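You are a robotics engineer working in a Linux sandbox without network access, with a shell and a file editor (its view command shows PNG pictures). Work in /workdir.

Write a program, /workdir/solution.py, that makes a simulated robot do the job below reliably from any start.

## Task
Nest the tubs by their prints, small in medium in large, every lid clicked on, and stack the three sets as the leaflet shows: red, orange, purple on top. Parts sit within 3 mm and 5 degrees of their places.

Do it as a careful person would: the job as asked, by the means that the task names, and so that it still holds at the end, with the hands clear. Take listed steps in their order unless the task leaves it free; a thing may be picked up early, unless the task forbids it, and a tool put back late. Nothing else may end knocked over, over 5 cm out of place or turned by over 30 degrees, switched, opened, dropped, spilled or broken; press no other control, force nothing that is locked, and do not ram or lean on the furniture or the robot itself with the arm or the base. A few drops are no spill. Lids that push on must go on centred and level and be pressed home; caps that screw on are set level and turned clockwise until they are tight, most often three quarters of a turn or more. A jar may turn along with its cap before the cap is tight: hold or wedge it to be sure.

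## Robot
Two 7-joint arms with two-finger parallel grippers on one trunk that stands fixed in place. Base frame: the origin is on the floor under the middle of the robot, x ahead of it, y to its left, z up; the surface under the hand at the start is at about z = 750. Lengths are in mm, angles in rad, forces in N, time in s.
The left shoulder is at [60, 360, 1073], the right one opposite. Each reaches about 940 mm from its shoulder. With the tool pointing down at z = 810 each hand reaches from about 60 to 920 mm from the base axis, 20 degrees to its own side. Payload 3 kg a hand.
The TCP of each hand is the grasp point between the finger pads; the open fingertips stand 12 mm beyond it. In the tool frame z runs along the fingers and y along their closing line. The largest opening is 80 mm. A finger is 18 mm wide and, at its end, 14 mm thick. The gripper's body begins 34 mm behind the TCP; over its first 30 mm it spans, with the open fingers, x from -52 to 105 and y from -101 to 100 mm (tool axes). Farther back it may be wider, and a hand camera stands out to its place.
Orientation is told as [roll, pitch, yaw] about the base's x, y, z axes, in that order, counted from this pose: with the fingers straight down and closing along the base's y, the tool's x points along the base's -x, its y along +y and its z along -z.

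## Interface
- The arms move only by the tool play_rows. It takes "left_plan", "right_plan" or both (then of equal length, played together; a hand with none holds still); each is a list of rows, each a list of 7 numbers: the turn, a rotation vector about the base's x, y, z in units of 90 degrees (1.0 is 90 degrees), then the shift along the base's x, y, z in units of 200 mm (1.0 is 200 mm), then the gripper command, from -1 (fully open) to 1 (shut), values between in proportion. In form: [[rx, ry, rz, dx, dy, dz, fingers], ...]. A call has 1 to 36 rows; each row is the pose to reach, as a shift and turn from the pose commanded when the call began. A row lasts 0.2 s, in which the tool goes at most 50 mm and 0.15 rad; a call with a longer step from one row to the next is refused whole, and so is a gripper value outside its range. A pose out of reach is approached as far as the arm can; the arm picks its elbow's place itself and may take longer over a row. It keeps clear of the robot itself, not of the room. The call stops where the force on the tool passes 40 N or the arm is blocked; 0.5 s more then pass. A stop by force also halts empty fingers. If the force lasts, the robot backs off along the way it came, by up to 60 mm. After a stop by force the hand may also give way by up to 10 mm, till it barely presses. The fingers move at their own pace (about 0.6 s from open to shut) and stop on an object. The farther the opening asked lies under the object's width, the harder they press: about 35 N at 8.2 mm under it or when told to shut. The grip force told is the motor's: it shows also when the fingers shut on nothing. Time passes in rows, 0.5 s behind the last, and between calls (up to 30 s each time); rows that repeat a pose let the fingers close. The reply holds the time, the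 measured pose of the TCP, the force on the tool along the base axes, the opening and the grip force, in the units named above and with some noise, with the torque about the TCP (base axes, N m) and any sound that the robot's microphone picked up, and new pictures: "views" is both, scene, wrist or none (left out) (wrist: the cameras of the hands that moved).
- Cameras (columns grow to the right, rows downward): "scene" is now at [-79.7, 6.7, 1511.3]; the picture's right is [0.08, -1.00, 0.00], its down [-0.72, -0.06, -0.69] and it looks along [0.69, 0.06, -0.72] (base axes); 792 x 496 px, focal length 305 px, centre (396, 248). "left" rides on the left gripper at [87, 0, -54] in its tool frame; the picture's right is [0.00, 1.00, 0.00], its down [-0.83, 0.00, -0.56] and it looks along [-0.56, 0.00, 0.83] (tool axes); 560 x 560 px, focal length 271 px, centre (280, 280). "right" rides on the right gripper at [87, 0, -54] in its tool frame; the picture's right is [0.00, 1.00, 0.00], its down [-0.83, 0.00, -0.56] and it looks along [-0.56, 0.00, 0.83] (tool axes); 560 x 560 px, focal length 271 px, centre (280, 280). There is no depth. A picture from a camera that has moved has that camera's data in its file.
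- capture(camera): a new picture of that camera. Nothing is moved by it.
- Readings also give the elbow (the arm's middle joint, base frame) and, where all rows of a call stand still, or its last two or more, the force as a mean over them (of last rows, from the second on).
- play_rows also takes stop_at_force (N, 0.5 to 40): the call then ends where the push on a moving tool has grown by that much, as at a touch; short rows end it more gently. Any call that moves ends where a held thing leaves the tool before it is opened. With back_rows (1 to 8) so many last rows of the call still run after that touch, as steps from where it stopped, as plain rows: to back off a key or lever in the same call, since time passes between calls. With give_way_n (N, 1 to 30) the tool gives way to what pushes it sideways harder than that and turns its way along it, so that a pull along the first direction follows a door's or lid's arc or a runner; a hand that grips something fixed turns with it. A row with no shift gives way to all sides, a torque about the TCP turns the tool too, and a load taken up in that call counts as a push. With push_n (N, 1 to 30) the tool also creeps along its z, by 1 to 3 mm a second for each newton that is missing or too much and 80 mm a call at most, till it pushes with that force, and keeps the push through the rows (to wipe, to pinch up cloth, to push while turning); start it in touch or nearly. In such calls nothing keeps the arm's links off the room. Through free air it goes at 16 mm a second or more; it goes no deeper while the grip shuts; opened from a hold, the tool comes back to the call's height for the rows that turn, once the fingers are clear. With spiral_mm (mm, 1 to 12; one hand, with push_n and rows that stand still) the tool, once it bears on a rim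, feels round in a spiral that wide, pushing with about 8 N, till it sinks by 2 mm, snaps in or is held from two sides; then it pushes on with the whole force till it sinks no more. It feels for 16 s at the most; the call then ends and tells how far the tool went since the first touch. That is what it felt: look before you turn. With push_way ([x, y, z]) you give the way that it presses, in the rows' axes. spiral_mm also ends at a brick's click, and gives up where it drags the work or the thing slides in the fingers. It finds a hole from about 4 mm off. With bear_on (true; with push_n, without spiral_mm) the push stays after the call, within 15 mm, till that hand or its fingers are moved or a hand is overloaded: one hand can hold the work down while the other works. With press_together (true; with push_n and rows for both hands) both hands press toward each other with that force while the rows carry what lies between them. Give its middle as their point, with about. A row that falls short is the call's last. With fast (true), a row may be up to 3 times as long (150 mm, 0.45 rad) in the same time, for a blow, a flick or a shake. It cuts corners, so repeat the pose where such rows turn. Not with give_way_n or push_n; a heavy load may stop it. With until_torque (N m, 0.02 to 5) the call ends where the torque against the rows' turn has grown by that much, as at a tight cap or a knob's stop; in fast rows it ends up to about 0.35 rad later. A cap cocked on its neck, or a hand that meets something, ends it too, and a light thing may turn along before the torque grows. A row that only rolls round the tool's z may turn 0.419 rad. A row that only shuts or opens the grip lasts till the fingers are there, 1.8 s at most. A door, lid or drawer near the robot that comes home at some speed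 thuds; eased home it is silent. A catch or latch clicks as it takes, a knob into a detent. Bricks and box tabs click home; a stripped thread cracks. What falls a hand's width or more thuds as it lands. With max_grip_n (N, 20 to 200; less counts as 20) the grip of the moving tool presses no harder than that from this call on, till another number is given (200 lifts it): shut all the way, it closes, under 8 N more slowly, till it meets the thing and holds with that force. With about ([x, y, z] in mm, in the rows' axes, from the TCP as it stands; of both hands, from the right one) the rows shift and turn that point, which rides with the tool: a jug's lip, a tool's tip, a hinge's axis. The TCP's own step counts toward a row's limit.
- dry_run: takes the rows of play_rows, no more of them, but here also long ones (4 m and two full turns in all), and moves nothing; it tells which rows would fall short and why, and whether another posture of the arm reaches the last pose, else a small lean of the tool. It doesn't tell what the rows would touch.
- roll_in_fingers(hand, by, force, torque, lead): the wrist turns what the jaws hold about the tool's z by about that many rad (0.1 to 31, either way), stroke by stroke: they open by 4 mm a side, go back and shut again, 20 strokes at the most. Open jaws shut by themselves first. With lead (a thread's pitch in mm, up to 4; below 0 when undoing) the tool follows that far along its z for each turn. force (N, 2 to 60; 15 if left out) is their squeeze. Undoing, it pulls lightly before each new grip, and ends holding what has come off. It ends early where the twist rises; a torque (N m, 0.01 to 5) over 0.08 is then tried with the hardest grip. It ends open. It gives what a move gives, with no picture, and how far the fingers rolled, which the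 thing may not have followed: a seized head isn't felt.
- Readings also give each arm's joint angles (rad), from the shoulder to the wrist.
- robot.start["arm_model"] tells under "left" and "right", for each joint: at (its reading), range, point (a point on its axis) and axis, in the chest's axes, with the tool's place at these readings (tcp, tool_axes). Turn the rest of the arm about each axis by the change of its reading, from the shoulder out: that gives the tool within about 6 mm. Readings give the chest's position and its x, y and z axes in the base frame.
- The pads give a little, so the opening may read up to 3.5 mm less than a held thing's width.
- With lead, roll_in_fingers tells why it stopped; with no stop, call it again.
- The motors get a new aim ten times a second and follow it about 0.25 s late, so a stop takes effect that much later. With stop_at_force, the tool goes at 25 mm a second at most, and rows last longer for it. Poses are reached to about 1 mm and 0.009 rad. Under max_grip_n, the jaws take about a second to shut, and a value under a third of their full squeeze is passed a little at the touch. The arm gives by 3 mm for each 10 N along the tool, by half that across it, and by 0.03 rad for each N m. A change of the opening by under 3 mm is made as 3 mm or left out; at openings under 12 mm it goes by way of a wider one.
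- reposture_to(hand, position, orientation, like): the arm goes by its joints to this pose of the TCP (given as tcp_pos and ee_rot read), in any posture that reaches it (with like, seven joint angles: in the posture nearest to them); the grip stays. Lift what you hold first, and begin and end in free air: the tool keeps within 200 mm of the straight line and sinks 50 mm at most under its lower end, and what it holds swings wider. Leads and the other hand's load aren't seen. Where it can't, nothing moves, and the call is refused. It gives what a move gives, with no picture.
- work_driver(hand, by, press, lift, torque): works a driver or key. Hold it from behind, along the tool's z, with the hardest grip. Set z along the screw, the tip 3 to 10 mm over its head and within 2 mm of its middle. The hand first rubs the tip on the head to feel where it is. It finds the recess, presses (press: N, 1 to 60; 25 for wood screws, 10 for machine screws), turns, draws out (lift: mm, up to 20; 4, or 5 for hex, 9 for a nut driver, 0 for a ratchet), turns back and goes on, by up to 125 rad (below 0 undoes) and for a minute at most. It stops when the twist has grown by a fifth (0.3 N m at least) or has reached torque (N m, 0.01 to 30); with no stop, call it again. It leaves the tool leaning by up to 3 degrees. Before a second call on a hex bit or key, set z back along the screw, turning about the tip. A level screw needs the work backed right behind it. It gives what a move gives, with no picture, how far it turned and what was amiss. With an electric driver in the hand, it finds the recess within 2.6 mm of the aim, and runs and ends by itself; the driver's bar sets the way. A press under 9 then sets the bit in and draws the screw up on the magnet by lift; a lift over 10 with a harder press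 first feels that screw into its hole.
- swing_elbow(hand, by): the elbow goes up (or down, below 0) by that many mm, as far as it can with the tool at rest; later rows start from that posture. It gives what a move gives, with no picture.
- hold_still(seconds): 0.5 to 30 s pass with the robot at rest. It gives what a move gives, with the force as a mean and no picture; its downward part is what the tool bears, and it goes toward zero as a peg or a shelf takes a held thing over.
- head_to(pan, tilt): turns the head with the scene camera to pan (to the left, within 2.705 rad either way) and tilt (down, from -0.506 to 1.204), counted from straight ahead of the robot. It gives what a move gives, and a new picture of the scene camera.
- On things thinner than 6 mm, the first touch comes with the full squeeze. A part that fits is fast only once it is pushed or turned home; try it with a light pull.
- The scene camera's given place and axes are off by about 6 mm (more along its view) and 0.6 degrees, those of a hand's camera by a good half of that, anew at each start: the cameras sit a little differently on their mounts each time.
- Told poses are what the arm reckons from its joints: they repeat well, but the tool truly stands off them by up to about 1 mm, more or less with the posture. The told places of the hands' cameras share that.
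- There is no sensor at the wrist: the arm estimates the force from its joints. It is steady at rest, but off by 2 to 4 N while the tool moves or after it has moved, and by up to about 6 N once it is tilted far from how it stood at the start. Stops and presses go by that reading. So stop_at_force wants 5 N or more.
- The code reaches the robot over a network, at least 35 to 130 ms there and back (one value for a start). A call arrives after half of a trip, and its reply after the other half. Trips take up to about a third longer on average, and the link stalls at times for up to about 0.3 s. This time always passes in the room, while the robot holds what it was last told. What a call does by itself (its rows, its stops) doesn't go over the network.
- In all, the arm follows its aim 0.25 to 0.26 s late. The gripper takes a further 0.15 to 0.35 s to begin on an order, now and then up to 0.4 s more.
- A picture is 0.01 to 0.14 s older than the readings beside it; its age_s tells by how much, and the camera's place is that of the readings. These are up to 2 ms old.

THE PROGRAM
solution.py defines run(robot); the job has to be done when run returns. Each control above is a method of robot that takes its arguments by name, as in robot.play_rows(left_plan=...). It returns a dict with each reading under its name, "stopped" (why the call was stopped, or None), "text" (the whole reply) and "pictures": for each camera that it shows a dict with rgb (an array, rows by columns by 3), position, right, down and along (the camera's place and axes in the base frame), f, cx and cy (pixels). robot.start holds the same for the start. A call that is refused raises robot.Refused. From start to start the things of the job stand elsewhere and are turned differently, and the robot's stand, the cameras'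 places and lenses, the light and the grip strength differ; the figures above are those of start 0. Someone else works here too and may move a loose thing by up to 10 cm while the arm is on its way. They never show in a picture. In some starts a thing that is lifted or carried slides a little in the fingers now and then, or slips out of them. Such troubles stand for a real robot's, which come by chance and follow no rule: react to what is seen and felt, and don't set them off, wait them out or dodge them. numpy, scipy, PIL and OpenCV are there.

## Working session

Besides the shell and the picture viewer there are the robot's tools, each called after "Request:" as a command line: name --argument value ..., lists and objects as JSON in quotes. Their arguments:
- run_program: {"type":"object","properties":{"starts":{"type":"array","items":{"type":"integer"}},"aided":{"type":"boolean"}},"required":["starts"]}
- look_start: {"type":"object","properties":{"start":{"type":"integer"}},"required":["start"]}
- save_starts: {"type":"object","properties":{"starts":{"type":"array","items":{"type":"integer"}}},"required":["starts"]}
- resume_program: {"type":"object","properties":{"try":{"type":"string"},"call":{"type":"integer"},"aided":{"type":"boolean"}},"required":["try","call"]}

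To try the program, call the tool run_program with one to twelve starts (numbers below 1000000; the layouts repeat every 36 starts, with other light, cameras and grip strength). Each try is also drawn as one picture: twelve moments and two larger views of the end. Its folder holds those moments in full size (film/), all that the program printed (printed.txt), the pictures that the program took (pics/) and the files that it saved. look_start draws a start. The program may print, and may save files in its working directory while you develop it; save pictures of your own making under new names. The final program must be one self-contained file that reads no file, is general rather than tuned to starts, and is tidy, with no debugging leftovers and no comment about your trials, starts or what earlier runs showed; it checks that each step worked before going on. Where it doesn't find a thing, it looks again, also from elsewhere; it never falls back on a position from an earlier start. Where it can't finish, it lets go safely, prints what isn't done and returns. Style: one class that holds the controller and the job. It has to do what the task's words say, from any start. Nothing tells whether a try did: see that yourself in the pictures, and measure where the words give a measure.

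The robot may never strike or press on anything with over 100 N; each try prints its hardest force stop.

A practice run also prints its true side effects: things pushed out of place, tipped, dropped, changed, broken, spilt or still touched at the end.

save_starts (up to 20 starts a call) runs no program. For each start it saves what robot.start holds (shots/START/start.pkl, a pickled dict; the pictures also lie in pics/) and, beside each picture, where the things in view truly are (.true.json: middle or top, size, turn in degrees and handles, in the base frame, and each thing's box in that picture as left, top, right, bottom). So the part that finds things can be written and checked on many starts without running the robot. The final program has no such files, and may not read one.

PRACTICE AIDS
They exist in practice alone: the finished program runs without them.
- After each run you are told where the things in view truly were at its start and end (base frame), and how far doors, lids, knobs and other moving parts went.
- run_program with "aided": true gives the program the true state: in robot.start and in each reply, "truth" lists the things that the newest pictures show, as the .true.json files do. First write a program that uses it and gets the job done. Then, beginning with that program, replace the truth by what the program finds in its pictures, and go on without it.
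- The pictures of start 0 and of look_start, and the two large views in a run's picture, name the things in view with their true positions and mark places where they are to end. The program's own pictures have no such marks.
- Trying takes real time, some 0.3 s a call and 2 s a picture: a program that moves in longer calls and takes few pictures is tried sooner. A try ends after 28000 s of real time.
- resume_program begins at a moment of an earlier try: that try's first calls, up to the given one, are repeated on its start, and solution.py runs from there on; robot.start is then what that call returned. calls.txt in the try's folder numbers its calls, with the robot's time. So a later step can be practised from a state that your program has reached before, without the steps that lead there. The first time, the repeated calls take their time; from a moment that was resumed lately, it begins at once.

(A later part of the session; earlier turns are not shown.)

```bash
cd /workdir && cat mk.sh && wc -l src/*.py && cat src/a_vision.py
```

```text
#!/bin/bash
cd /workdir
if [ "$1" = final ]; then cat src/a_vision.py src/b_control.py > solution.py; else cat src/a_vision.py src/b_control.py src/z_debug.py > solution.py; fi
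python3 -m py_compile solution.py && echo built
  374 src/a_vision.py
  497 src/b_control.py
   31 src/x_exp1.py
   39 src/x_exp2.py
   65 src/z_debug.py
 1006 total
"""Nest three sets of tubs, click their lids on and stack the sets.

The tubs and lids are wider than the jaws open, so they are held from inside, with the fingers
spread. All places are measured with the hand cameras. Lengths are in mm; a part's `foot` is the
middle of its underside.
"""
import contextlib
import itertools
from types import SimpleNamespace

import cv2
import numpy as np
from scipy import ndimage, signal
from scipy.spatial import ConvexHull
from scipy.spatial.transform import Rotation

SIZES = ("large", "medium", "small")
COLOURS = ("red", "orange", "purple")                                  # from the bottom up
HUES = {"red": (-25, 8), "orange": (14, 45), "purple": (-105, -55)}    # degrees

TABLE = 750.0
TRAY = 5.0                   # a tray's floor above the table
TUB_HEIGHT = {"large": 68.0, "medium": 56.0, "small": 44.0}
TUB_RADIUS = {"large": 57.5, "medium": 47.9, "small": 36.3}
LID_RADIUS = {"large": 60.4, "medium": 50.65, "small": 38.95}
LID_HEIGHT = 9.5
LID_SKIRT = 7.5              # how far a clicked lid reaches down over the rim
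LID_FLOOR = 5.0              # the floor of a lid's recess above its foot
TUB_FLOOR = 3.0              # a tub's floor above its foot
LIP = (0.5, 1.5)             # the middle of a tub's rolled rim, inward and down from its top edge

# The openings at which the backs of the fingers meet a part from inside.
SPREAD = {"tub": {"large": 77.5, "medium": 57.4, "small": 33.9},
          "lid": {"large": 74.4, "medium": 54.3, "small": 30.3}}
SQUEEZE = 1.6
FINGERTIP = 12.0
# A finger's pad and its slanted shank, outward from the pad's face and upward from the TCP.
FINGER = (((-1, -12), (14, -12), (14, 8), (-1, 12)), ((14, 6), (42, 34), (14, 34), (2, 12)))

SHOULDERS = {"left": np.array([60.0, 360.0]), "right": np.array([60.0, -360.0])}
SIDES = {"left": 1, "right": -1}
HIGH = 1030.0                # a TCP height that clears everything on the table
SURVEY = (("right", 490, -180), ("right", 720, -180), ("right", 720, -430), ("right", 490, -430),
          ("left", 490, 320), ("left", 490, 70), ("left", 720, 70), ("left", 720, 320),
          ("left", 720, 570), ("left", 490, 570))
# Yaw, pitch, distance beyond the tub and height above its rim.
CALIBRATION = ((0, 0, 70, 200), (-40, 0, 45, 130), (-80, 0, 45, 85), (0, 0, 45, 85), (0, 0, 0, 110),
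               (0, 20, -20, 100), (0, -20, 70, 110), (40, 0, 45, 130), (80, 0, 45, 85))

ANGLES = np.linspace(0, 2 * np.pi, 72, endpoint=False)
AHEAD, UP = np.array([1.0, 0.0, 0.0]), np.array([0.0, 0.0, 1.0])
FLAT = np.array([1.0, 1.0, 0.0])


# ---------------------------------------------------------------- geometry

def unit(v):
    return v / np.linalg.norm(v, axis=-1, keepdims=True)


def distance(a, b):
    """The distance between two points, seen from above."""
    return float(np.linalg.norm(a[:2] - b[:2]))


def spokes(angles=ANGLES):
    return np.stack([np.cos(angles), np.sin(angles), np.zeros_like(angles)], -1)


def turned(yaw=0.0, pitch=0.0):
    """A tool orientation, in degrees from pointing straight down."""
    return Rotation.from_euler("yz", [pitch, yaw], degrees=True)


def new_part(kind, size, colour=None, foot=None):
    return SimpleNamespace(kind=kind, size=size, colour=colour, foot=foot, clicked=False)


def name(part):
    return f"{part.size} {part.colour} {part.kind}"


def height(part):
    return TUB_HEIGHT[part.size] if part.kind == "tub" else LID_HEIGHT


def radius(part):
    return (TUB_RADIUS if part.kind == "tub" else LID_RADIUS)[part.size]


def top(part):
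    return part.foot[2] + height(part)


def gap(a, b):
    return distance(a.foot, b.foot) - radius(a) - radius(b)


def spread(part):
    return SPREAD[part.kind][part.size]


def grip_height(part):
    """The TCP's height above the foot of a part held from inside."""
    return height(part) - 3.0 if part.kind == "tub" else LID_FLOOR + FINGERTIP


def hull_points(part, foot, margin=0.0):
    ring = spokes(ANGLES[::3]) * (radius(part) + margin)
    taper = 0.88 if part.kind == "tub" else 1.0
    return np.concatenate([foot + ring * taper - UP * margin, foot + ring + UP * (height(part) + margin)])


def hand_underside(tcp, turn):
    """Points on the underside of the gripper's body and its camera."""
    body = itertools.product(np.linspace(-52, 52, 9), np.linspace(-101, 101, 15), [34.0])
    camera = itertools.product(np.linspace(-105, -60, 4), np.linspace(-60, 60, 9), [34.0])
    return tcp + turn.apply(list(body) + list(camera))


def clearance(points, parts):
    """The least distance from the points to any of the parts."""
    least = np.inf
    for part in parts:
        beside = np.linalg.norm(points[:, :2] - part.foot[:2], axis=1) - radius(part)
        least = min(least, np.maximum(beside, points[:, 2] - top(part)).min())
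    return least


# ---------------------------------------------------------------- pictures

def make_view(picture, mount, tcp, turn, opening):
    """A hand camera's picture, with its pose corrected by `mount` and the hand masked out."""
    told = np.array([picture["right"], picture["down"], picture["along"]], float)
    rgb = cv2.GaussianBlur(np.asarray(picture["rgb"], np.float32), (0, 0), 0.6)
    rgb *= 100.0 / np.median(rgb.reshape(-1, 3), axis=0).clip(1)
    hsv = cv2.cvtColor(cv2.GaussianBlur(rgb, (0, 0), 0.8), cv2.COLOR_RGB2HSV)
    view = SimpleNamespace(
        rgb=rgb, grey=np.log(rgb.mean(2) + 10), hue=(hsv[..., 0] + 180) % 360 - 180, saturation=hsv[..., 1],
        f=picture["f"], middle=np.array([picture["cx"], picture["cy"]]) - 0.5,
        axes=Rotation.from_rotvec(mount[:3]).as_matrix() @ told,
        position=np.array(picture["position"]) + told.T @ mount[3:],
        free=np.ones(rgb.shape[:2], np.float32), tcp=tcp)
    for side in (-1, 1):
        for shape in FINGER:
            hide(view, tcp + turn.apply([(x, side * (opening / 2 + y), z) for x in (-10, 10) for y, z in shape]))
    hide(view, tcp + turn.apply(list(itertools.product((-30, 36), (-110, 110), (30, 50)))))
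    return view


def project(view, points):
    local = (points - view.position) @ view.axes.T
    return view.middle + view.f * local[..., :2] / np.maximum(local[..., 2:], 1.0)


def outline(view, points):
    """Mask of the pixels that the convex hull of the points covers."""
    mask = np.zeros(view.grey.shape, np.uint8)
    if ((points - view.position) @ view.axes[2]).min() > 1:
        pixels = project(view, points).clip(-5000, 5000).round().astype(np.int32)
        cv2.fillConvexPoly(mask, cv2.convexHull(pixels), 1)
    return mask > 0


def hide(view, points):
    view.free[outline(view, points)] = 0


def sample(view, image, points):
    pixels = project(view, points).astype(np.float32)
    shape = pixels.shape[:-1]
    pixels = pixels.reshape(shape[0], -1, 2)
    values = cv2.remap(image, pixels[..., 0], pixels[..., 1], cv2.INTER_LINEAR,
                       borderMode=cv2.BORDER_CONSTANT, borderValue=0)
    return values.reshape(shape)


def has_hue(view, colour):
    low, high = HUES[colour]
    return (view.hue > low) & (view.hue < high)


def tint(view, colour):
    """How strongly each pixel leans to a lid's colour, whatever its brightness."""
    weights = {"red": (1, -1, 0), "orange": (0, 1.6, -1.6), "purple": (0, -1, 1)}[colour]
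    return (view.rgb @ np.array(weights, np.float32)) / (view.rgb.max(2) + 10)


def edge_points(view, part, foot, angles):
    """Points on a tub's rim or a lid's outline, and the way across that line as seen."""
    out = spokes(angles)
    if part.kind == "tub":
        points = foot + out * (radius(part) - LIP[0]) + UP * (height(part) - LIP[1])
    else:
        points = foot + out * radius(part)
        facing = ((view.position - points) * out).sum(-1, keepdims=True) > 0
        points = points + UP * np.where(facing, 0.5, LID_HEIGHT - 1.5)
    across = unit(np.cross(points - view.position, np.cross(UP, out)))
    return points, across * np.sign((across * out).sum(-1, keepdims=True))


def edge_response(view, part, foot, offsets):
    """Evidence for the part's edge at each angle and at each offset across it."""
    step = offsets[1] - offsets[0]
    points, across = edge_points(view, part, foot, ANGLES[:, None] + np.linspace(-0.4, 0.4, 5) * ANGLES[1])
    strips = points[:, :, None] + across[:, :, None] * offsets[:, None]
    seen = sample(view, view.free, strips).min(1) > 0.99
    seen = ndimage.minimum_filter1d(seen, int(5 / step) | 1, axis=1)
    if part.kind == "tub":
        profile = ndimage.gaussian_filter1d(sample(view, view.grey, strips).mean(1), 0.6 / step, axis=1)
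        inner, outer = (profile - np.roll(profile, way * round(2.5 / step), 1) for way in (1, -1))
        bright, dark = (np.minimum((a + b) / 2, 2 * np.minimum(a, b)) for a, b in ((inner, outer), (-inner, -outer)))
        response = np.maximum(bright, 0.7 * dark) / 0.03
    else:
        profile = sample(view, tint(view, part.colour), strips).mean(1)
        response = -ndimage.gaussian_filter1d(profile, 0.6 / step, axis=1, order=1) / step / 0.04
    return response * seen, seen, across[:, 2]


def fit_part(view, part, foot, reach=5.0, depth=4.0):
    """Fit an upright part within `reach` sideways and `depth` in height of the given foot.
    Returns the fitted foot and its support: the share of the visible edge that agrees with it."""
    foot, step, rows = np.array(foot, float), 0.25, np.arange(len(ANGLES))
    span = 1.5 * reach + 0.5 * depth + 6
    offsets = np.arange(-span, span, step)
    response, seen, across = edge_response(view, part, foot, offsets)
    ray = foot + UP * height(part) - view.position
    lateral = np.arange(-reach, reach + 0.1)
    shifts = np.array([np.array([x, y, 0]) + ray / ray[2] * z for x in lateral for y in lateral
                       for z in np.linspace(-depth, depth, 2 * int(depth / 2) + 1)])
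    columns = np.round((shifts @ across.T - offsets[0]) / step).astype(int).clip(0, len(offsets) - 1)
    foot += shifts[np.argmax(np.tanh(response / 2).clip(0)[rows, columns].sum(1))]

    offsets = np.arange(-7, 7.01, step)
    for window in (2.5, 1.5, 1.5):
        response, seen, across = edge_response(view, part, foot, offsets)
        visible = seen[:, len(offsets) // 2]
        best = np.argmax(np.where(np.abs(offsets) <= window, response, -np.inf), 1)
        before, peak, after = (response[rows, best + k] for k in (-1, 0, 1))
        found = visible & (peak > 0.6) & (peak >= before) & (peak >= after)
        if found.sum() < 15:
            return foot, 0.0
        miss = offsets[best] + step * 0.5 * (after - before) / np.maximum(2 * peak - before - after, 1e-6)
        shift = np.zeros(3)
        for _ in range(8):
            error = miss - across @ shift
            weight = found * np.minimum(peak, 2) / (1 + (error / 0.35) ** 2)
            normal = across.T @ (across * weight[:, None]) + np.diag([0.02, 0.02, 0.02 if depth else 1e6])
            shift = np.linalg.solve(normal, across.T @ (weight * miss))
        foot += shift
    return foot, (found & (np.abs(error) < 0.7)).sum() / max(visible.sum(), 0.6 * len(ANGLES))


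def at_level(view, part, foot, level):
    """Slide a fitted foot along its line of sight to a known height."""
    ray = foot + UP * (height(part) - LIP[1]) - view.position
    return foot + ray / ray[2] * (level - foot[2])


def ground_grid(view, z):
    """A 1 mm grid on the plane z, round the spot that the camera looks down at."""
    drop = view.position[2] - z
    middle = view.position + view.axes[2] * 0.8 * drop
    span = np.arange(-1.0, 1.0, 1 / max(drop, 180)) * max(drop, 180)
    x, y = np.meshgrid(middle[0] + span, middle[1] + span, indexing="ij")
    return np.stack([x, y, np.full_like(x, z)], -1)


def spot(view, part, level):
    """Yield rough feet at which such a part may stand on the given level."""
    grid = ground_grid(view, level + (LID_FLOOR if part.kind == "lid" else height(part) - LIP[1]))
    vivid = view.saturation > 0.3
    if part.kind == "lid":
        mask = ndimage.binary_fill_holes(sample(view, has_hue(view, part.colour) * vivid * view.free, grid) > 0.5)
        score = cv2.distanceTransform(np.pad(mask, 1).astype(np.uint8), cv2.DIST_L2, 5)[1:-1, 1:-1].copy()
        least, apart = radius(part) - 8, radius(part)
    else:
        plain = view.free * (cv2.dilate(vivid.astype(np.uint8), np.ones((7, 7))) == 0)
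        valid = cv2.erode((sample(view, plain, grid) > 0.99).astype(np.float32), np.ones((7, 7)))
        flat = cv2.GaussianBlur(sample(view, view.grey, grid), (0, 0), 1.3)
        xx, yy, xy = (cv2.Sobel(flat, cv2.CV_32F, *order) / 4 for order in ((0, 2), (2, 0), (1, 1)))
        ridges = -(xx - yy + 2j * xy)
        ridges *= valid / (np.abs(ridges) + 0.01)
        span = np.arange(-int(radius(part)) - 4, int(radius(part)) + 5)
        around = span[:, None] + 1j * span[None, :]
        ring = np.exp(-0.5 * (np.abs(around) - radius(part) + LIP[0]) ** 2)
        score = signal.fftconvolve(ridges, ring * np.exp(-2j * np.angle(around)), "same").real / ring.sum()
        score, least, apart = score.astype(np.float32), 0.07, 25
    for _ in range(5):
        row, column = np.unravel_index(np.argmax(score), score.shape)
        if score[row, column] < least:
            return
        cv2.circle(score, (int(column), int(row)), int(apart), 0, -1)
        yield np.array([*grid[row, column, :2], level])


def sightings(view, part, level):
    """Yield the fitted foot and its support wherever such a part stands on about that level."""
    for place in spot(view, part, level):
        foot, support = fit_part(view, part, place, depth=8)
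        if support > 0.6 and abs(foot[2] - level) < 16:
            yield foot, support


def print_votes(view, tub, others):
    """Count the coloured pixels of a tub's print that speak for each set. The orange set shows
    oranges, the purple one grapes and the red one motifs of many colours."""
    region = outline(view, hull_points(tub, tub.foot)) & (view.free > 0) & (view.saturation > 0.17)
    for other in others:
        region &= ~outline(view, hull_points(other, other.foot, 4.0))
    orange, purple = ((region & has_hue(view, colour)).sum() for colour in COLOURS[1:])
    return np.array([region.sum() - orange - purple, orange, purple], float)


def sight_parts(view):
    """All parts that stand upright on the table or on a tray in this view."""
    found, level = [], TABLE + TRAY / 2
    for kind, colour in [("lid", colour) for colour in COLOURS] + [("tub", None)]:
        for size in SIZES:
            for foot, support in sightings(view, new_part(kind, size, colour), level):
                part = new_part(kind, size, colour)
                part.foot, part.support = at_level(view, part, foot, level), support
                if all(gap(part, other) > -8 for other in found):
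                    found.append(part)
    for part in found:
        others = [other for other in found if other is not part]
        part.votes = print_votes(view, part, others) if part.kind == "tub" else np.zeros(3)
    return found


def merge_sightings(seen):
    """Join the sightings from several views into parts, the best supported first."""
    groups = []
    for part in sorted(seen, key=lambda part: -part.support):
        for group in groups:
            if name(group[0]) == name(part) and distance(group[0].foot, part.foot) < 25:
                group.append(part)
                break
        else:
            groups.append([part])
    parts = []
    for group in sorted(groups, key=lambda group: -sum(part.support ** 4 for part in group)):
        part = new_part(group[0].kind, group[0].size, group[0].colour, np.mean([p.foot for p in group], 0))
        part.votes = sum(p.votes for p in group)
        if all(gap(part, other) > -15 for other in parts):
            parts.append(part)
    return parts


def likeness(first, second, part):
    """How well the edges of a held part agree in two views, from about 0 (gone) to 1 (unmoved)."""
    region = outline(first, hull_points(part, first.tcp - UP * grip_height(part)))
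    region &= cv2.erode(first.free, np.ones((9, 9))) > 0
    edges = []
    for view in (first, second):
        grey = cv2.GaussianBlur(view.grey, (0, 0), 1.0)
        slope = (cv2.Sobel(grey, cv2.CV_32F, 1, 0) + 1j * cv2.Sobel(grey, cv2.CV_32F, 0, 1))[region]
        edges.append(unit(slope ** 2 / (np.abs(slope) ** 2 + 0.01)))
    return np.vdot(*edges).real


def solve_mount(views, rims, level):
    """The turn and shift of a camera on its mount under which all views agree on one point at the
    given height, and how far each view then still misses that point."""
    rows, values = [], []
    for view, rim in zip(views, rims):
        ray = unit(rim - view.position)
        trust = np.eye(3) - 0.75 * np.outer(ray, ray)
        lever = np.cross(np.eye(3), view.axes @ (rim - view.position))
        rows.append(trust @ np.hstack([view.axes.T @ lever, view.axes.T, -np.eye(3)[:, :2]]))
        values.append(trust @ (UP * level - rim))
    rows, values = np.vstack(rows), np.hstack(values)
    solution = np.linalg.lstsq(rows, values, rcond=None)[0]
    return solution[:6], np.linalg.norm((rows @ solution - values).reshape(-1, 3), axis=1)
```

```bash
cd /workdir && cat src/b_control.py
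```

```text
# ---------------------------------------------------------------- the controller

class TubStacker:
    """Drives the robot through the leaflet's 18 steps. A step that can't be done raises RuntimeError."""

    def __init__(self, robot):
        self.robot = robot
        self.reading = robot.start
        self.aim = {hand: self.pose(hand) for hand in SIDES}
        self.opening = {hand: 80.0 for hand in SIDES}
        self.mount = {hand: np.zeros(6) for hand in SIDES}
        self.hand = "left"      # the hand at work; the other one is parked
        self.view = None        # the newest picture
        self.held = None
        self.grip_view = None   # the held part as it looked when it was gripped
        self.hang = None        # the held part's foot, from the TCP
        self.snapped = False    # whether a lid was heard to click
        self.area = None        # the sides of the area known to be free of other things
        self.loose = []         # parts that still lie about
        self.stack = []         # parts in place
        self.steps = [new_part(kind, size, colour) for colour in COLOURS
                      for kind, sizes in (("tub", SIZES), ("lid", SIZES[::-1])) for size in sizes]

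    # ------------------------------------------------------------ moving

    def pose(self, hand):
        return (np.array(self.reading[f"{hand}_tcp_pos"], float),
                Rotation.from_euler("xyz", self.reading[f"{hand}_ee_rot"]))

    @property
    def tcp(self):
        return self.pose(self.hand)[0]

    @property
    def load(self):
        return self.reading[f"{self.hand}_contact_force"][2]

    def move(self, position=None, turn=None, opening=None, step=48.0, rest=0, **options):
        """Move the working hand in a straight line, `step` mm a row. Returns whether it was stopped."""
        hand = self.hand
        start, start_turn = self.aim[hand]
        position = start if position is None else position
        turn = start_turn if turn is None else turn
        if opening is not None:
            self.opening[hand] = opening
        shift, swing = position - start, (turn * start_turn.inv()).as_rotvec()
        count = max(np.linalg.norm(shift) / step, np.linalg.norm(swing) / 0.14, 1)
        calls = int(np.ceil(count / 30))
        count = int(np.ceil(count / calls))
        row = np.concatenate([swing / (np.pi / 2), shift / 200]) / (calls * count)
        rows = [(row * (i + 1)).tolist() + [1 - self.opening[hand] / 40] for i in range(count)]
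        for _ in range(calls):
            self.reading = self.robot.play_rows(**{f"{hand}_plan": rows + rows[-1:] * rest}, **options)
            self.snapped |= "snap" in self.reading["text"]
            if self.reading["stopped"]:
                break
        stopped = bool(self.reading["stopped"])
        self.aim[hand] = self.pose(hand) if stopped or distance(self.tcp, position) > 6 else (position, turn)
        return stopped

    def shift(self, by, **options):
        return self.move(self.aim[self.hand][0] + by, **options)

    def lower_to(self, position, step=5.0, force=8.0):
        """Go down to the position, trimming off the arm's present error, or until something is
        touched. Returns whether it was."""
        error = self.tcp - self.aim[self.hand][0]
        return self.move(position - 0.5 * FLAT * error, step=step, stop_at_force=force)

    def travel(self, position, turn, opening=None):
        """Go across at the height of the higher end of the way. Returns whether the hand got there."""
        start = self.aim[self.hand][0]
        level = max(start[2], position[2])
        legs = [(start * FLAT + UP * level, None, None)] if level > start[2] + 5 else []
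        legs += [(position * FLAT + UP * level, turn, opening)] if level > position[2] + 5 else []
        stopped = any(self.move(*leg) for leg in legs + [(position, turn, opening)])
        return not stopped and np.linalg.norm(self.tcp - position) < 6

    def park(self):
        self.travel(np.array([400.0, SIDES[self.hand] * 450, HIGH + 30]), turned())

    def untwist(self):
        """Bring a twisted upper arm back to its first posture: the arm's errors change with the posture."""
        joints = f"{self.hand}_joint angles"
        if abs(self.reading[joints][2]) > 0.9:
            self.park()
            with contextlib.suppress(self.robot.Refused):
                self.reading = self.robot.reposture_to(hand=self.hand, position=self.tcp.tolist(),
                                                       orientation=[0.0, 0.0, 0.0], like=self.robot.start[joints])
                self.aim[self.hand] = self.pose(self.hand)

    def use(self, hand):
        if hand != self.hand:
            self.park()
            self.hand = hand

    def use_nearer_hand(self, part):
        self.use(min(SIDES, key=lambda hand: distance(SHOULDERS[hand], part.foot)))

    def grasp_turn(self, part):
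        """The yaw at which the gripper's body best clears the other parts and stays over the free area."""
        others = [other for other in self.loose + self.stack if other is not part]

        def cost(yaw):
            points = hand_underside(part.foot + UP * grip_height(part), turned(yaw))
            overhang = (points[:, :2] @ self.area[:, :2].T + self.area[:, 2]).max()
            return 10 * max(0, 14 - clearance(points, others)) + max(0, overhang - 10) + abs(yaw) / 15

        return turned(min(range(-90, 91, 15), key=cost))

    # ------------------------------------------------------------ looking

    def look(self):
        hand = self.hand
        picture = self.robot.capture(camera=hand)["pictures"][hand]
        self.view = make_view(picture, self.mount[hand], *self.pose(hand), self.opening[hand])
        return self.view

    def sight_loose(self, x, y):
        """The loose parts seen from high above a spot, or from as near to it as the hand reaches."""
        out = np.array([x, y]) - SHOULDERS[self.hand]
        x, y = SHOULDERS[self.hand] + unit(out) * min(np.linalg.norm(out), 740)
        self.travel(np.array([x, y, HIGH]), turned(), 80.0)
        view = self.look()
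        for part in self.stack:
            hide(view, hull_points(part, part.foot, 6.0))
        return sight_parts(view)

    def survey(self):
        """Find all 18 parts."""
        seen = []
        for dx, dy in ((0, 0), (-70, 50), (40, -60)):
            for hand, x, y in SURVEY:
                self.use(hand)
                seen += self.sight_loose(x + dx, y + dy)
            self.identify(merge_sightings(seen))
            missing = [name(part) for part in self.steps if part.foot is None]
            if not missing:
                self.loose = list(self.steps)
                corners = [hull_points(part, part.foot)[:, :2] for part in self.loose]
                self.area = ConvexHull(np.vstack(corners + list(SHOULDERS.values()))).equations
                return
        raise RuntimeError("can't find the " + ", ".join(missing))

    def identify(self, found):
        """Give the tubs of each size to the sets by their prints, and each step its part's place."""
        for size in SIZES:
            tubs = [part for part in found if (part.kind, part.size) == ("tub", size)][:len(COLOURS)]
            order = max(itertools.permutations(range(len(COLOURS)), len(tubs)),
                        key=lambda order: sum(tub.votes[i] / (tub.votes.sum() + 10) for tub, i in zip(tubs, order)))
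            for tub, i in zip(tubs, order):
                tub.colour = COLOURS[i]
        for part in self.steps:
            part.foot = next((other.foot for other in found if name(other) == name(part)), None)

    def search(self, part):
        """Find a loose part again: from above its last place, round that, and then all over the table."""
        last = part.foot
        near = [(self.hand, last[0] + x, last[1] + y) for x, y in ((10, 0), (-80, 90), (-80, -90), (70, 0))]
        for hand, x, y in near + list(SURVEY):
            self.use(hand)
            for found in sorted(self.sight_loose(x, y), key=lambda found: distance(found.foot, last)):
                if self.is_same(found, part):
                    part.foot = found.foot
                    return
        raise RuntimeError(f"can't find the {name(part)}")

    def is_same(self, found, part):
        """Whether a sighting shows this part: by its colour or print, or else by where the others are."""
        if (found.kind, found.size) != (part.kind, part.size):
            return False
        if part.kind == "lid":
            return found.colour == part.colour
        twins = [other for other in self.loose if (other.kind, other.size) == (part.kind, part.size)]
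        if any(twin is not part and distance(twin.foot, found.foot) < 25 for twin in twins):
            return False
        if found.votes.max() > 40 + 3 * np.median(found.votes):
            return COLOURS[found.votes.argmax()] == part.colour
        return min(twins, key=lambda twin: distance(twin.foot, found.foot)) is part

    def calibrate(self, base):
        """Find how the working hand's camera sits on its mount, from views all round the base tub."""
        rim = UP * (height(base) - LIP[1])
        for _ in range(3):
            self.untwist()
            self.search(base)
            views, rims = [], []
            for yaw, pitch, beyond, above in CALIBRATION:
                self.move(base.foot + rim + UP * above + turned(yaw).apply(AHEAD * beyond), turned(yaw, pitch))
                view = self.look()
                foot, support = fit_part(view, base, base.foot, reach=14, depth=14)
                if support > 0.65:
                    views.append(view)
                    rims.append(foot + rim)
            while len(views) >= len(CALIBRATION) - 2:
                mount, misses = solve_mount(views, rims, TABLE + rim[2])
                if misses.max() < 1.0:
                    self.mount[self.hand] = mount
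                    return
                del views[misses.argmax()], rims[misses.argmax()]
        raise RuntimeError(f"can't calibrate the {self.hand} camera")

    def measure_loose(self, part):
        """Refine a loose part's place from where the hand is. Returns whether it is seen there."""
        foot, support = fit_part(self.look(), part, part.foot, reach=14, depth=8)
        if support >= 0.6:
            part.foot = foot
        return support >= 0.6

    def view_stack(self, middle, summit):
        beyond, above = (80, 235) if self.held else (55, 140)
        self.travel(middle * FLAT + AHEAD * beyond + UP * (summit + above), turned())
        view = self.look()
        if self.held:
            hide(view, hull_points(self.held, view.tcp - UP * grip_height(self.held), 3.0))
        return view

    def find_stack(self, outer, summit):
        """Look down on the stack, and round about if it was moved, and update its place from that of
        its widest top part. Returns the view."""
        for offset in (0, 0, 75, 0, -75, 0, 0):
            view = self.view_stack(outer.foot + AHEAD * offset, summit)
            fits = [fit_part(view, outer, outer.foot, reach=8)]
            if fits[0][1] < 0.6:
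                fits = [fit for fit in sightings(view, outer, outer.foot[2]) if distance(fit[0], outer.foot) < 130]
            if fits:
                foot = fits[0][0]
                moved = (foot if outer.kind == "tub" else at_level(view, outer, foot, outer.foot[2])) - outer.foot
                for part in self.stack + [outer] * (outer not in self.stack):
                    part.foot = part.foot + moved
                if offset == 0 and np.linalg.norm(moved) < 12:
                    return view
        raise RuntimeError("can't find the stack")

    def still_held(self):
        """Look whether the held part is still in the fingers, and how a lid sits in them."""
        view, part = self.look(), self.held
        if part.kind == "tub":
            return likeness(self.grip_view, view, part) > 0.27
        expected = view.tcp - UP * grip_height(part)
        foot, support = fit_part(view, part, expected, reach=3)
        if support < 0.6 or np.linalg.norm(foot - expected) > 6:
            return False
        self.hang = foot - view.tcp
        return True

    # ------------------------------------------------------------ the base tub

    def choose_site(self, base):
        """A free spot in front of the other parts, within easy reach of both arms."""
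        others = [part for part in self.loose if part is not base]
        front = min(part.foot[0] for part in others)

        def cost(site):
            room = min(distance(site, part.foot) - radius(part) for part in others)
            return 5 * max(0, 175 - room) - site[0] + 0.3 * abs(site[1])

        return min((np.array([x, y, TABLE]) for x in np.arange(front - 100, front + 100, 10)
                    for y in range(-100, 101, 10)), key=cost)

    def fetch_base(self, base):
        """Bring the large red tub, which stands too far off to be reached from above, to a free spot.
        It is pinched by its near wall, with the hand leaning outward."""
        site = self.choose_site(base)
        for _ in range(5):
            self.use_nearer_hand(base)
            out = unit(np.append(base.foot[:2] - SHOULDERS[self.hand], 0))
            heading = np.degrees(np.arctan2(out[1], out[0]))
            leaning, upright = (turned(heading, -lean) * turned(90 * SIDES[self.hand]) for lean in (20, 7))
            back, wall = leaning.apply(UP), UP * (height(base) - 6) - out * (radius(base) - 3.5)
            self.travel(base.foot + wall + back * 100, leaning, 30.0)
            if self.measure_loose(base):
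                base.foot = at_level(self.view, base, base.foot, TABLE)
                self.move(base.foot + wall + back * 35)
                if not self.move(base.foot + wall, step=5, stop_at_force=8):
                    self.carry_base(base, site, wall, upright)
                self.move(opening=28.0, rest=2, max_grip_n=200)
                self.shift(back * 50, step=12)
            self.search(base)
            if distance(base.foot, site) < 40:
                return
        raise RuntimeError(f"can't fetch the {name(base)}")

    def carry_base(self, base, site, wall, turn):
        """Pinch the tub and carry it to the site, just above whatever is in the way."""
        way = np.linspace(base.foot, site, 30)
        level = 18 + max([TABLE + 12] + [top(part) for part in self.loose if part is not base and min(
            distance(place, part.foot) for place in way) < radius(part) + radius(base) + 25])
        self.move(opening=0.0, rest=6, max_grip_n=20)
        for place, pose, step in ((way[2], None, 12), (way[4], turn, 20), (site, turn, 30)):
            pinching = self.reading[f"{self.hand}_grip_width"] > 1.2
            if not pinching or self.move(place * FLAT + UP * level + wall, pose, step=step):
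                break
        base.foot = (self.tcp - wall) * FLAT + UP * TABLE
        if self.reading[f"{self.hand}_grip_width"] > 1.2 and not self.lower_to(base.foot + wall + UP * 12):
            self.lower_to(base.foot + wall - UP * 8, step=1.5, force=6)

    # ------------------------------------------------------------ picking

    def grip(self, part):
        """Put the fingers into the part below them, in a lid right down to the floor of its shallow
        recess, and spread them. Returns whether they went in."""
        grasp = part.foot + UP * grip_height(part)
        if part.kind == "tub":
            inside = not self.lower_to(grasp)
        else:
            inside = not self.lower_to(grasp + UP * 6) and self.lower_to(grasp - UP * 6, step=1.4, force=5)
        if not inside:
            return False
        self.move(opening=spread(part) + SQUEEZE, rest=2)
        self.held, self.hang = part, UP * (part.foot[2] - self.tcp[2])
        return True

    def release(self):
        """Let go and draw the fingers out. A lid is first eased up, or the fingertips would drag it."""
        part, self.held = self.held, None
        if part.kind == "lid":
            self.shift(UP * 1.3)
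        self.move(opening=spread(part) - 10, rest=1)
        self.shift(UP * 22, step=8)

    def pick(self, part):
        """Pick up a loose part, wherever it is by now."""
        for _ in range(6):
            self.use_nearer_hand(part)
            self.untwist()
            self.travel(part.foot * FLAT + UP * (top(part) + 110), self.grasp_turn(part), spread(part) - 14)
            if self.measure_loose(part):
                self.move(part.foot * FLAT + UP * (top(part) + 45))
                self.lower_to(part.foot * FLAT + UP * (top(part) + 22))
                foot, support = fit_part(self.look(), part, part.foot, depth=0)
                if support > 0.5 and distance(foot, part.foot) < 2 and self.grip(part):
                    self.grip_view = self.look() if part.kind == "tub" else None
                    if not self.shift(UP * 28, step=10) and self.still_held():
                        return
                    self.put_back()
            self.search(part)
        raise RuntimeError(f"can't pick up the {name(part)}")

    def put_back(self):
        """Set the held part down where it came from."""
        grasp = self.held.foot + UP * grip_height(self.held)
        if distance(self.tcp, grasp) > 20:
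            self.travel(grasp * FLAT + UP * (HIGH + 20), self.grasp_turn(self.held))
            self.move(grasp + UP * 80)
        self.lower_to(grasp)
        self.release()

    # ------------------------------------------------------------ placing

    def member(self, kind, size, colour):
        return next(part for part in self.steps if name(part) == name(new_part(kind, size, colour)))

    def outer(self, part):
        """The widest part on top of the stack when this one is added."""
        if (part.kind, part.size) == ("tub", "large"):
            return self.stack[-1]
        return self.member("tub", "large", part.colour)

    def summit(self):
        return max(top(part) for part in self.stack)

    def seat(self, part):
        """Where the part's foot belongs: a lid's on its tub, and a tub's, or a closed one's, on the axis."""
        axis = FLAT * (self.stack[0].foot + self.outer(part).foot) / 2
        if part.kind == "lid":
            tub = self.member("tub", part.size, part.colour)
            return (axis if part.clicked else FLAT * tub.foot) + UP * (top(tub) - LID_SKIRT)
        below = self.stack[-1]
        return axis + UP * (below.foot[2] + (LID_FLOOR if below.kind == "lid" else TUB_FLOOR))

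    def set_down(self, part):
        """Lower the held part on to its seat and press a lid home. Returns how far above the seat the
        part came to rest, or None if it didn't get near it or nothing bore it."""
        goal, self.snapped = self.seat(part) - self.hang, False
        touched = self.tcp[2] > goal[2] + 12 and self.lower_to(goal + UP * 9)
        touched = touched or self.lower_to(goal - UP * 5, step=1.4, force=6)
        if not touched or self.tcp[2] > goal[2] + 10:
            return None
        if part.kind == "lid" and not part.clicked:
            part.clicked = self.press()
        return self.tcp[2] - goal[2]

    def press(self):
        """Press the held lid, harder and harder, until it clicks; then take the load off."""
        start, unloaded = self.tcp, self.load
        for _ in range(14):
            if self.snapped or self.load - unloaded > 30:
                break
            if self.shift(0.5 * FLAT * (start - self.tcp) - UP * 2.0, step=1.0):
                break
        self.move(start * FLAT + UP * (self.tcp[2] + 0.5), step=4)
        return self.snapped

    def bring(self, part):
        """Carry the held part to the stack and set it down. Returns as set_down does."""
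        for _ in range(4):
            view = self.find_stack(self.outer(part), self.summit())
            if part.kind == "lid" and part.size != "large":
                tub = self.member("tub", part.size, part.colour)
                foot, support = fit_part(view, tub, tub.foot, depth=0)
                if support > 0.7:
                    tub.foot = foot
            self.travel(self.seat(part) * FLAT + UP * (self.summit() + 12 + grip_height(part)), turned())
            if not self.still_held():
                break
            rest = self.set_down(part)
            if rest is not None and (part.kind == "tub" or part.clicked):
                return rest
            self.shift(UP * 15, step=4)
        return None

    def leave(self, part, rest):
        """Let go of a part that was set down, and note where it should be. Returns whether it felt seated."""
        seated = rest is not None and (rest < 2.0 if part.kind == "tub" else part.clicked)
        part.foot = FLAT * (self.tcp + self.hang) + UP * (self.seat(part)[2] + (0 if seated else rest or 0))
        self.release()
        return seated

    def inspect(self, part, seated):
        """Look at a part on top of the stack and update its place. Returns whether it is there."""
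        outer, summit = self.outer(part), max(self.summit(), top(part))
        before = outer.foot
        covers = (part.kind, part.size) == ("lid", "large")
        view = self.view_stack(part.foot, summit) if covers else self.find_stack(outer, summit)
        expected = part.foot + outer.foot - before
        foot, support = fit_part(view, part, expected, reach=12, depth=6)
        if support < 0.6:
            return False
        part.foot = at_level(view, part, foot, expected[2]) if seated and foot[2] < expected[2] + 3 else foot
        return True

    def true_up(self, part, seated):
        """Check a part just set on the stack, and grip and set it again until it sits right.
        Returns False if it isn't on the stack at all."""
        for tolerance in (1.2, 1.2, 1.6, 2.0, 2.0):
            if not self.inspect(part, seated):
                return False
            seat = self.seat(part)
            covers = (part.kind, part.size) == ("lid", "large")
            if seated and part.foot[2] < seat[2] + 1 and (covers or distance(part.foot, seat) < tolerance):
                return True
            self.travel(part.foot * FLAT + UP * (max(self.summit(), top(part)) + 25), turned(), spread(part) - 14)
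            if self.grip(part):
                self.shift(UP * 7, step=3)
                self.move(seat * FLAT + UP * self.aim[self.hand][0][2], step=3)
                seated = self.leave(part, self.set_down(part))
        raise RuntimeError(f"can't seat the {name(part)}")

    def add(self, part):
        """One step of the leaflet."""
        for _ in range(4):
            self.pick(part)
            origin, rest = part.foot, self.bring(part)
            if rest is None:
                self.put_back()
                part.foot, seated = self.seat(part), False
            else:
                seated = self.leave(part, rest)
            if self.true_up(part, seated):
                self.loose.remove(part)
                self.stack.append(part)
                return
            part.foot, part.clicked = origin, False
            self.search(part)
        raise RuntimeError(f"can't place the {name(part)}")

    # ------------------------------------------------------------ the job

    def start_stack(self, base):
        self.fetch_base(base)
        for hand in sorted(SIDES, key=lambda hand: hand != self.hand):
            self.use(hand)
            self.calibrate(base)
        base.foot = base.foot * FLAT + UP * TABLE
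        self.loose.remove(base)
        self.stack.append(base)

    def run(self):
        try:
            self.survey()
            self.start_stack(self.steps[0])
            for part in self.steps[1:]:
                self.add(part)
        except (RuntimeError, self.robot.Refused) as error:
            print(f"Stopped: {error}. Not in place:", ", ".join(name(part) for part in self.steps[len(self.stack):]))
            if self.held:
                self.put_back()
        else:
            print("All three sets are nested, closed and stacked.")
        self.park()


def run(robot):
    TubStacker(robot).run()
```

```bash
cd /workdir && cat src/z_debug.py && ls runs && cat off.py
```

```text
# ---- practice-only logging
import sys, time, pickle, traceback
_LOG = open("log.txt", "w")
np.set_printoptions(precision=2, suppress=True, linewidth=200)
def _log(*a):
    print(*a, file=_LOG); _LOG.flush()
_VIEWS = []
def _truth_name(p):
    if p.kind == "lid": return f"{p.size} lid" if p.colour == "red" else f"{p.size} {p.colour} lid"
    return f"{p.size} " + {"red": "printed", "orange": "orange print", "purple": "grape print", None: "?"}[p.colour] + " tub"
class _Spy:
    def __init__(s, r): s.r = r; s.start = r.start; s.Refused = r.Refused; s.n = 0; s.truth = {}; s.t = 0; s.p = 0
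    def __getattr__(s, k):
        def f(**kw):
            o = getattr(s.r, k)(**kw); s.n += 1
            if k == "capture":
                s.truth = {t["name"]: t for t in o.get("truth", [])}
                s.p += 1; _log(f"  #{s.n} capture pic{s.p}")
            else:
                h = kw.get("hand") or ("left" if "left_plan" in kw else "right"); s.t = o["time"]
                extra = [l for l in o["text"].split("\n") if l.startswith(("heard", "note", "fell", "short")) or "short" in l]
                _log(f"  #{s.n} t={o['time']:.0f} {h[0]} {o[h+'_tcp_pos']} {o[h+'_ee_rot']} F{o[h+'_contact_force']} w{o[h+'_grip_width']} {o[h+'_grip_force']} q{np.array(o[h+'_joint angles'][:3])}", k * (k != "play_rows"),
                     (o["stopped"] or "")[:70], *[e[:150] for e in extra])
            return o
        return f
_fit = fit_part
_SPY = None
def fit_part(view, part, foot, *a, **k):
    r = _fit(view, part, foot, *a, **k)
    if sys._getframe(1).f_code.co_name != "sightings":
        t = _SPY.truth.get(_truth_name(part))
        _log("     fit", name(part), "from", np.array(foot), "->", r[0], round(r[1], 2), ("TRUE", t["centre"][:2], t["foot_top_z"], t["tilt"]) if t else "")
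    return r
_lk = likeness
def likeness(*a):
    r = _lk(*a); _log("     likeness", name(a[2]), round(float(r), 2)); return r
_sm = solve_mount
def solve_mount(*a):
    r = _sm(*a); _log("     misses", r[1]); return r
def _wrap(n):
    f = getattr(TubStacker, n)
    def g(self, *a, **k):
        _log(n, *[name(x) if hasattr(x, "kind") else "" for x in a])
        r = f(self, *a, **k)
        _log(" ", n, "=>", r.as_euler("xyz", degrees=True).round() if isinstance(r, Rotation) else '' if hasattr(r, 'grey') else r)
        if n == "calibrate": _log("   mount", self.hand, self.mount[self.hand].tolist())
        if n == "leave": self._rest = 99 if a[1] is None else a[1]
        if n == "still_held": _log("     hang", self.hang)
        if n == "inspect": _log("SUM", name(a[0]), self.hand, "seen" if r else "NOT SEEN", "rest %.1f" % getattr(self, "_rest", 99), "clicked" * a[0].clicked, "to seat", a[0].foot - self.seat(a[0]), "to base", (a[0].foot - self.stack[0].foot)[:2], "base z %.1f" % self.stack[0].foot[2], "t", _SPY.t)
        if n == "survey": _log([(name(p), p.foot.round()[:2].tolist()) for p in self.steps])
        return r
    setattr(TubStacker, n, g)
for _n in "survey calibrate search fetch_base choose_site grasp_turn pick set_down press add inspect leave bring put_back true_up carry_base find_stack still_held".split():
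    if hasattr(TubStacker, _n): _wrap(_n)
def run(robot):
    global _SPY
    _SPY = _Spy(robot)
    job = TubStacker(_SPY)
    try:
        job.run()
    except Exception:
        traceback.print_exc(file=sys.stdout)
    print("calls", _SPY.n, "time", _SPY.t, "cpu", round(time.process_time()))
002_start1
004_start0
005_start0
006_start0
007_start0
008_start0
010_start13
010_start19
010_start22
010_start30
011_start0
012_start0
012_start13
014_start13
015_start13
016_start13
017_start13
018_start13
019_start13
020_start13
import json,re,glob,time
exec(open('/workdir/src/a_vision.py').read())
np.set_printoptions(precision=2,suppress=True,linewidth=200)
def mounts(run):
    M={}
    for l in open(run+'/log.txt'):
        m=re.match(r'\s+mount (\w+) (\[.*\])',l)
        if m: M[m[1]]=np.array(eval(m[2]))
    return M
def load(run,n,opening,mount=None):
    f=sorted(g for g in glob.glob(f'{run}/pics/*.json') if '/000_' not in g)[n-1]; j=json.load(open(f)); h=f.split('_')[-1][:-5]
    j['rgb']=cv2.imread(f[:-5]+'.png')[:,:,::-1]
    cam=np.array([j['right'],j['down'],j['along']]).T
    tool=np.array([[0,1,0],[-0.8275,0,-0.5615],[-0.5615,0,0.8275]]).T
    T=cam@np.linalg.inv(tool); tcp=np.array(j['position'])-T@[87,0,-54]
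    turn=Rotation.from_matrix(T@np.diag([-1.,1,-1]))
    v=make_view(j,mounts(run)[h] if mount is None else mount,tcp,turn,opening); v.raw=j['rgb']; v.turn=turn
    return v
def draw(v,part,foot,sc=1.6):
    im=v.raw[:,:,::-1].astype(np.float32); im=(im*1.4*(0.6+0.4*v.free[...,None])).clip(0,255).astype(np.uint8)
    im=cv2.resize(im,None,fx=sc,fy=sc,interpolation=cv2.INTER_CUBIC)
    for p in project(v,edge_points(v,part,foot,ANGLES)[0]): cv2.circle(im,tuple(((p+0.5)*sc-0.5).round().astype(int).tolist()),1,(0,255,0),-1)
    return im[::-1,::-1]
def strip(v,part,foot):
    offs=np.arange(-8,8.01,0.125); pts,ac=edge_points(v,part,foot,np.linspace(0,2*np.pi,720))
    g=sample(v,v.grey,pts[:,None]+ac[:,None]*offs[:,None]).T
    g=g-np.median(g,0); return cv2.cvtColor((128+g*400).clip(0,255).astype(np.uint8),cv2.COLOR_GRAY2BGR)
```

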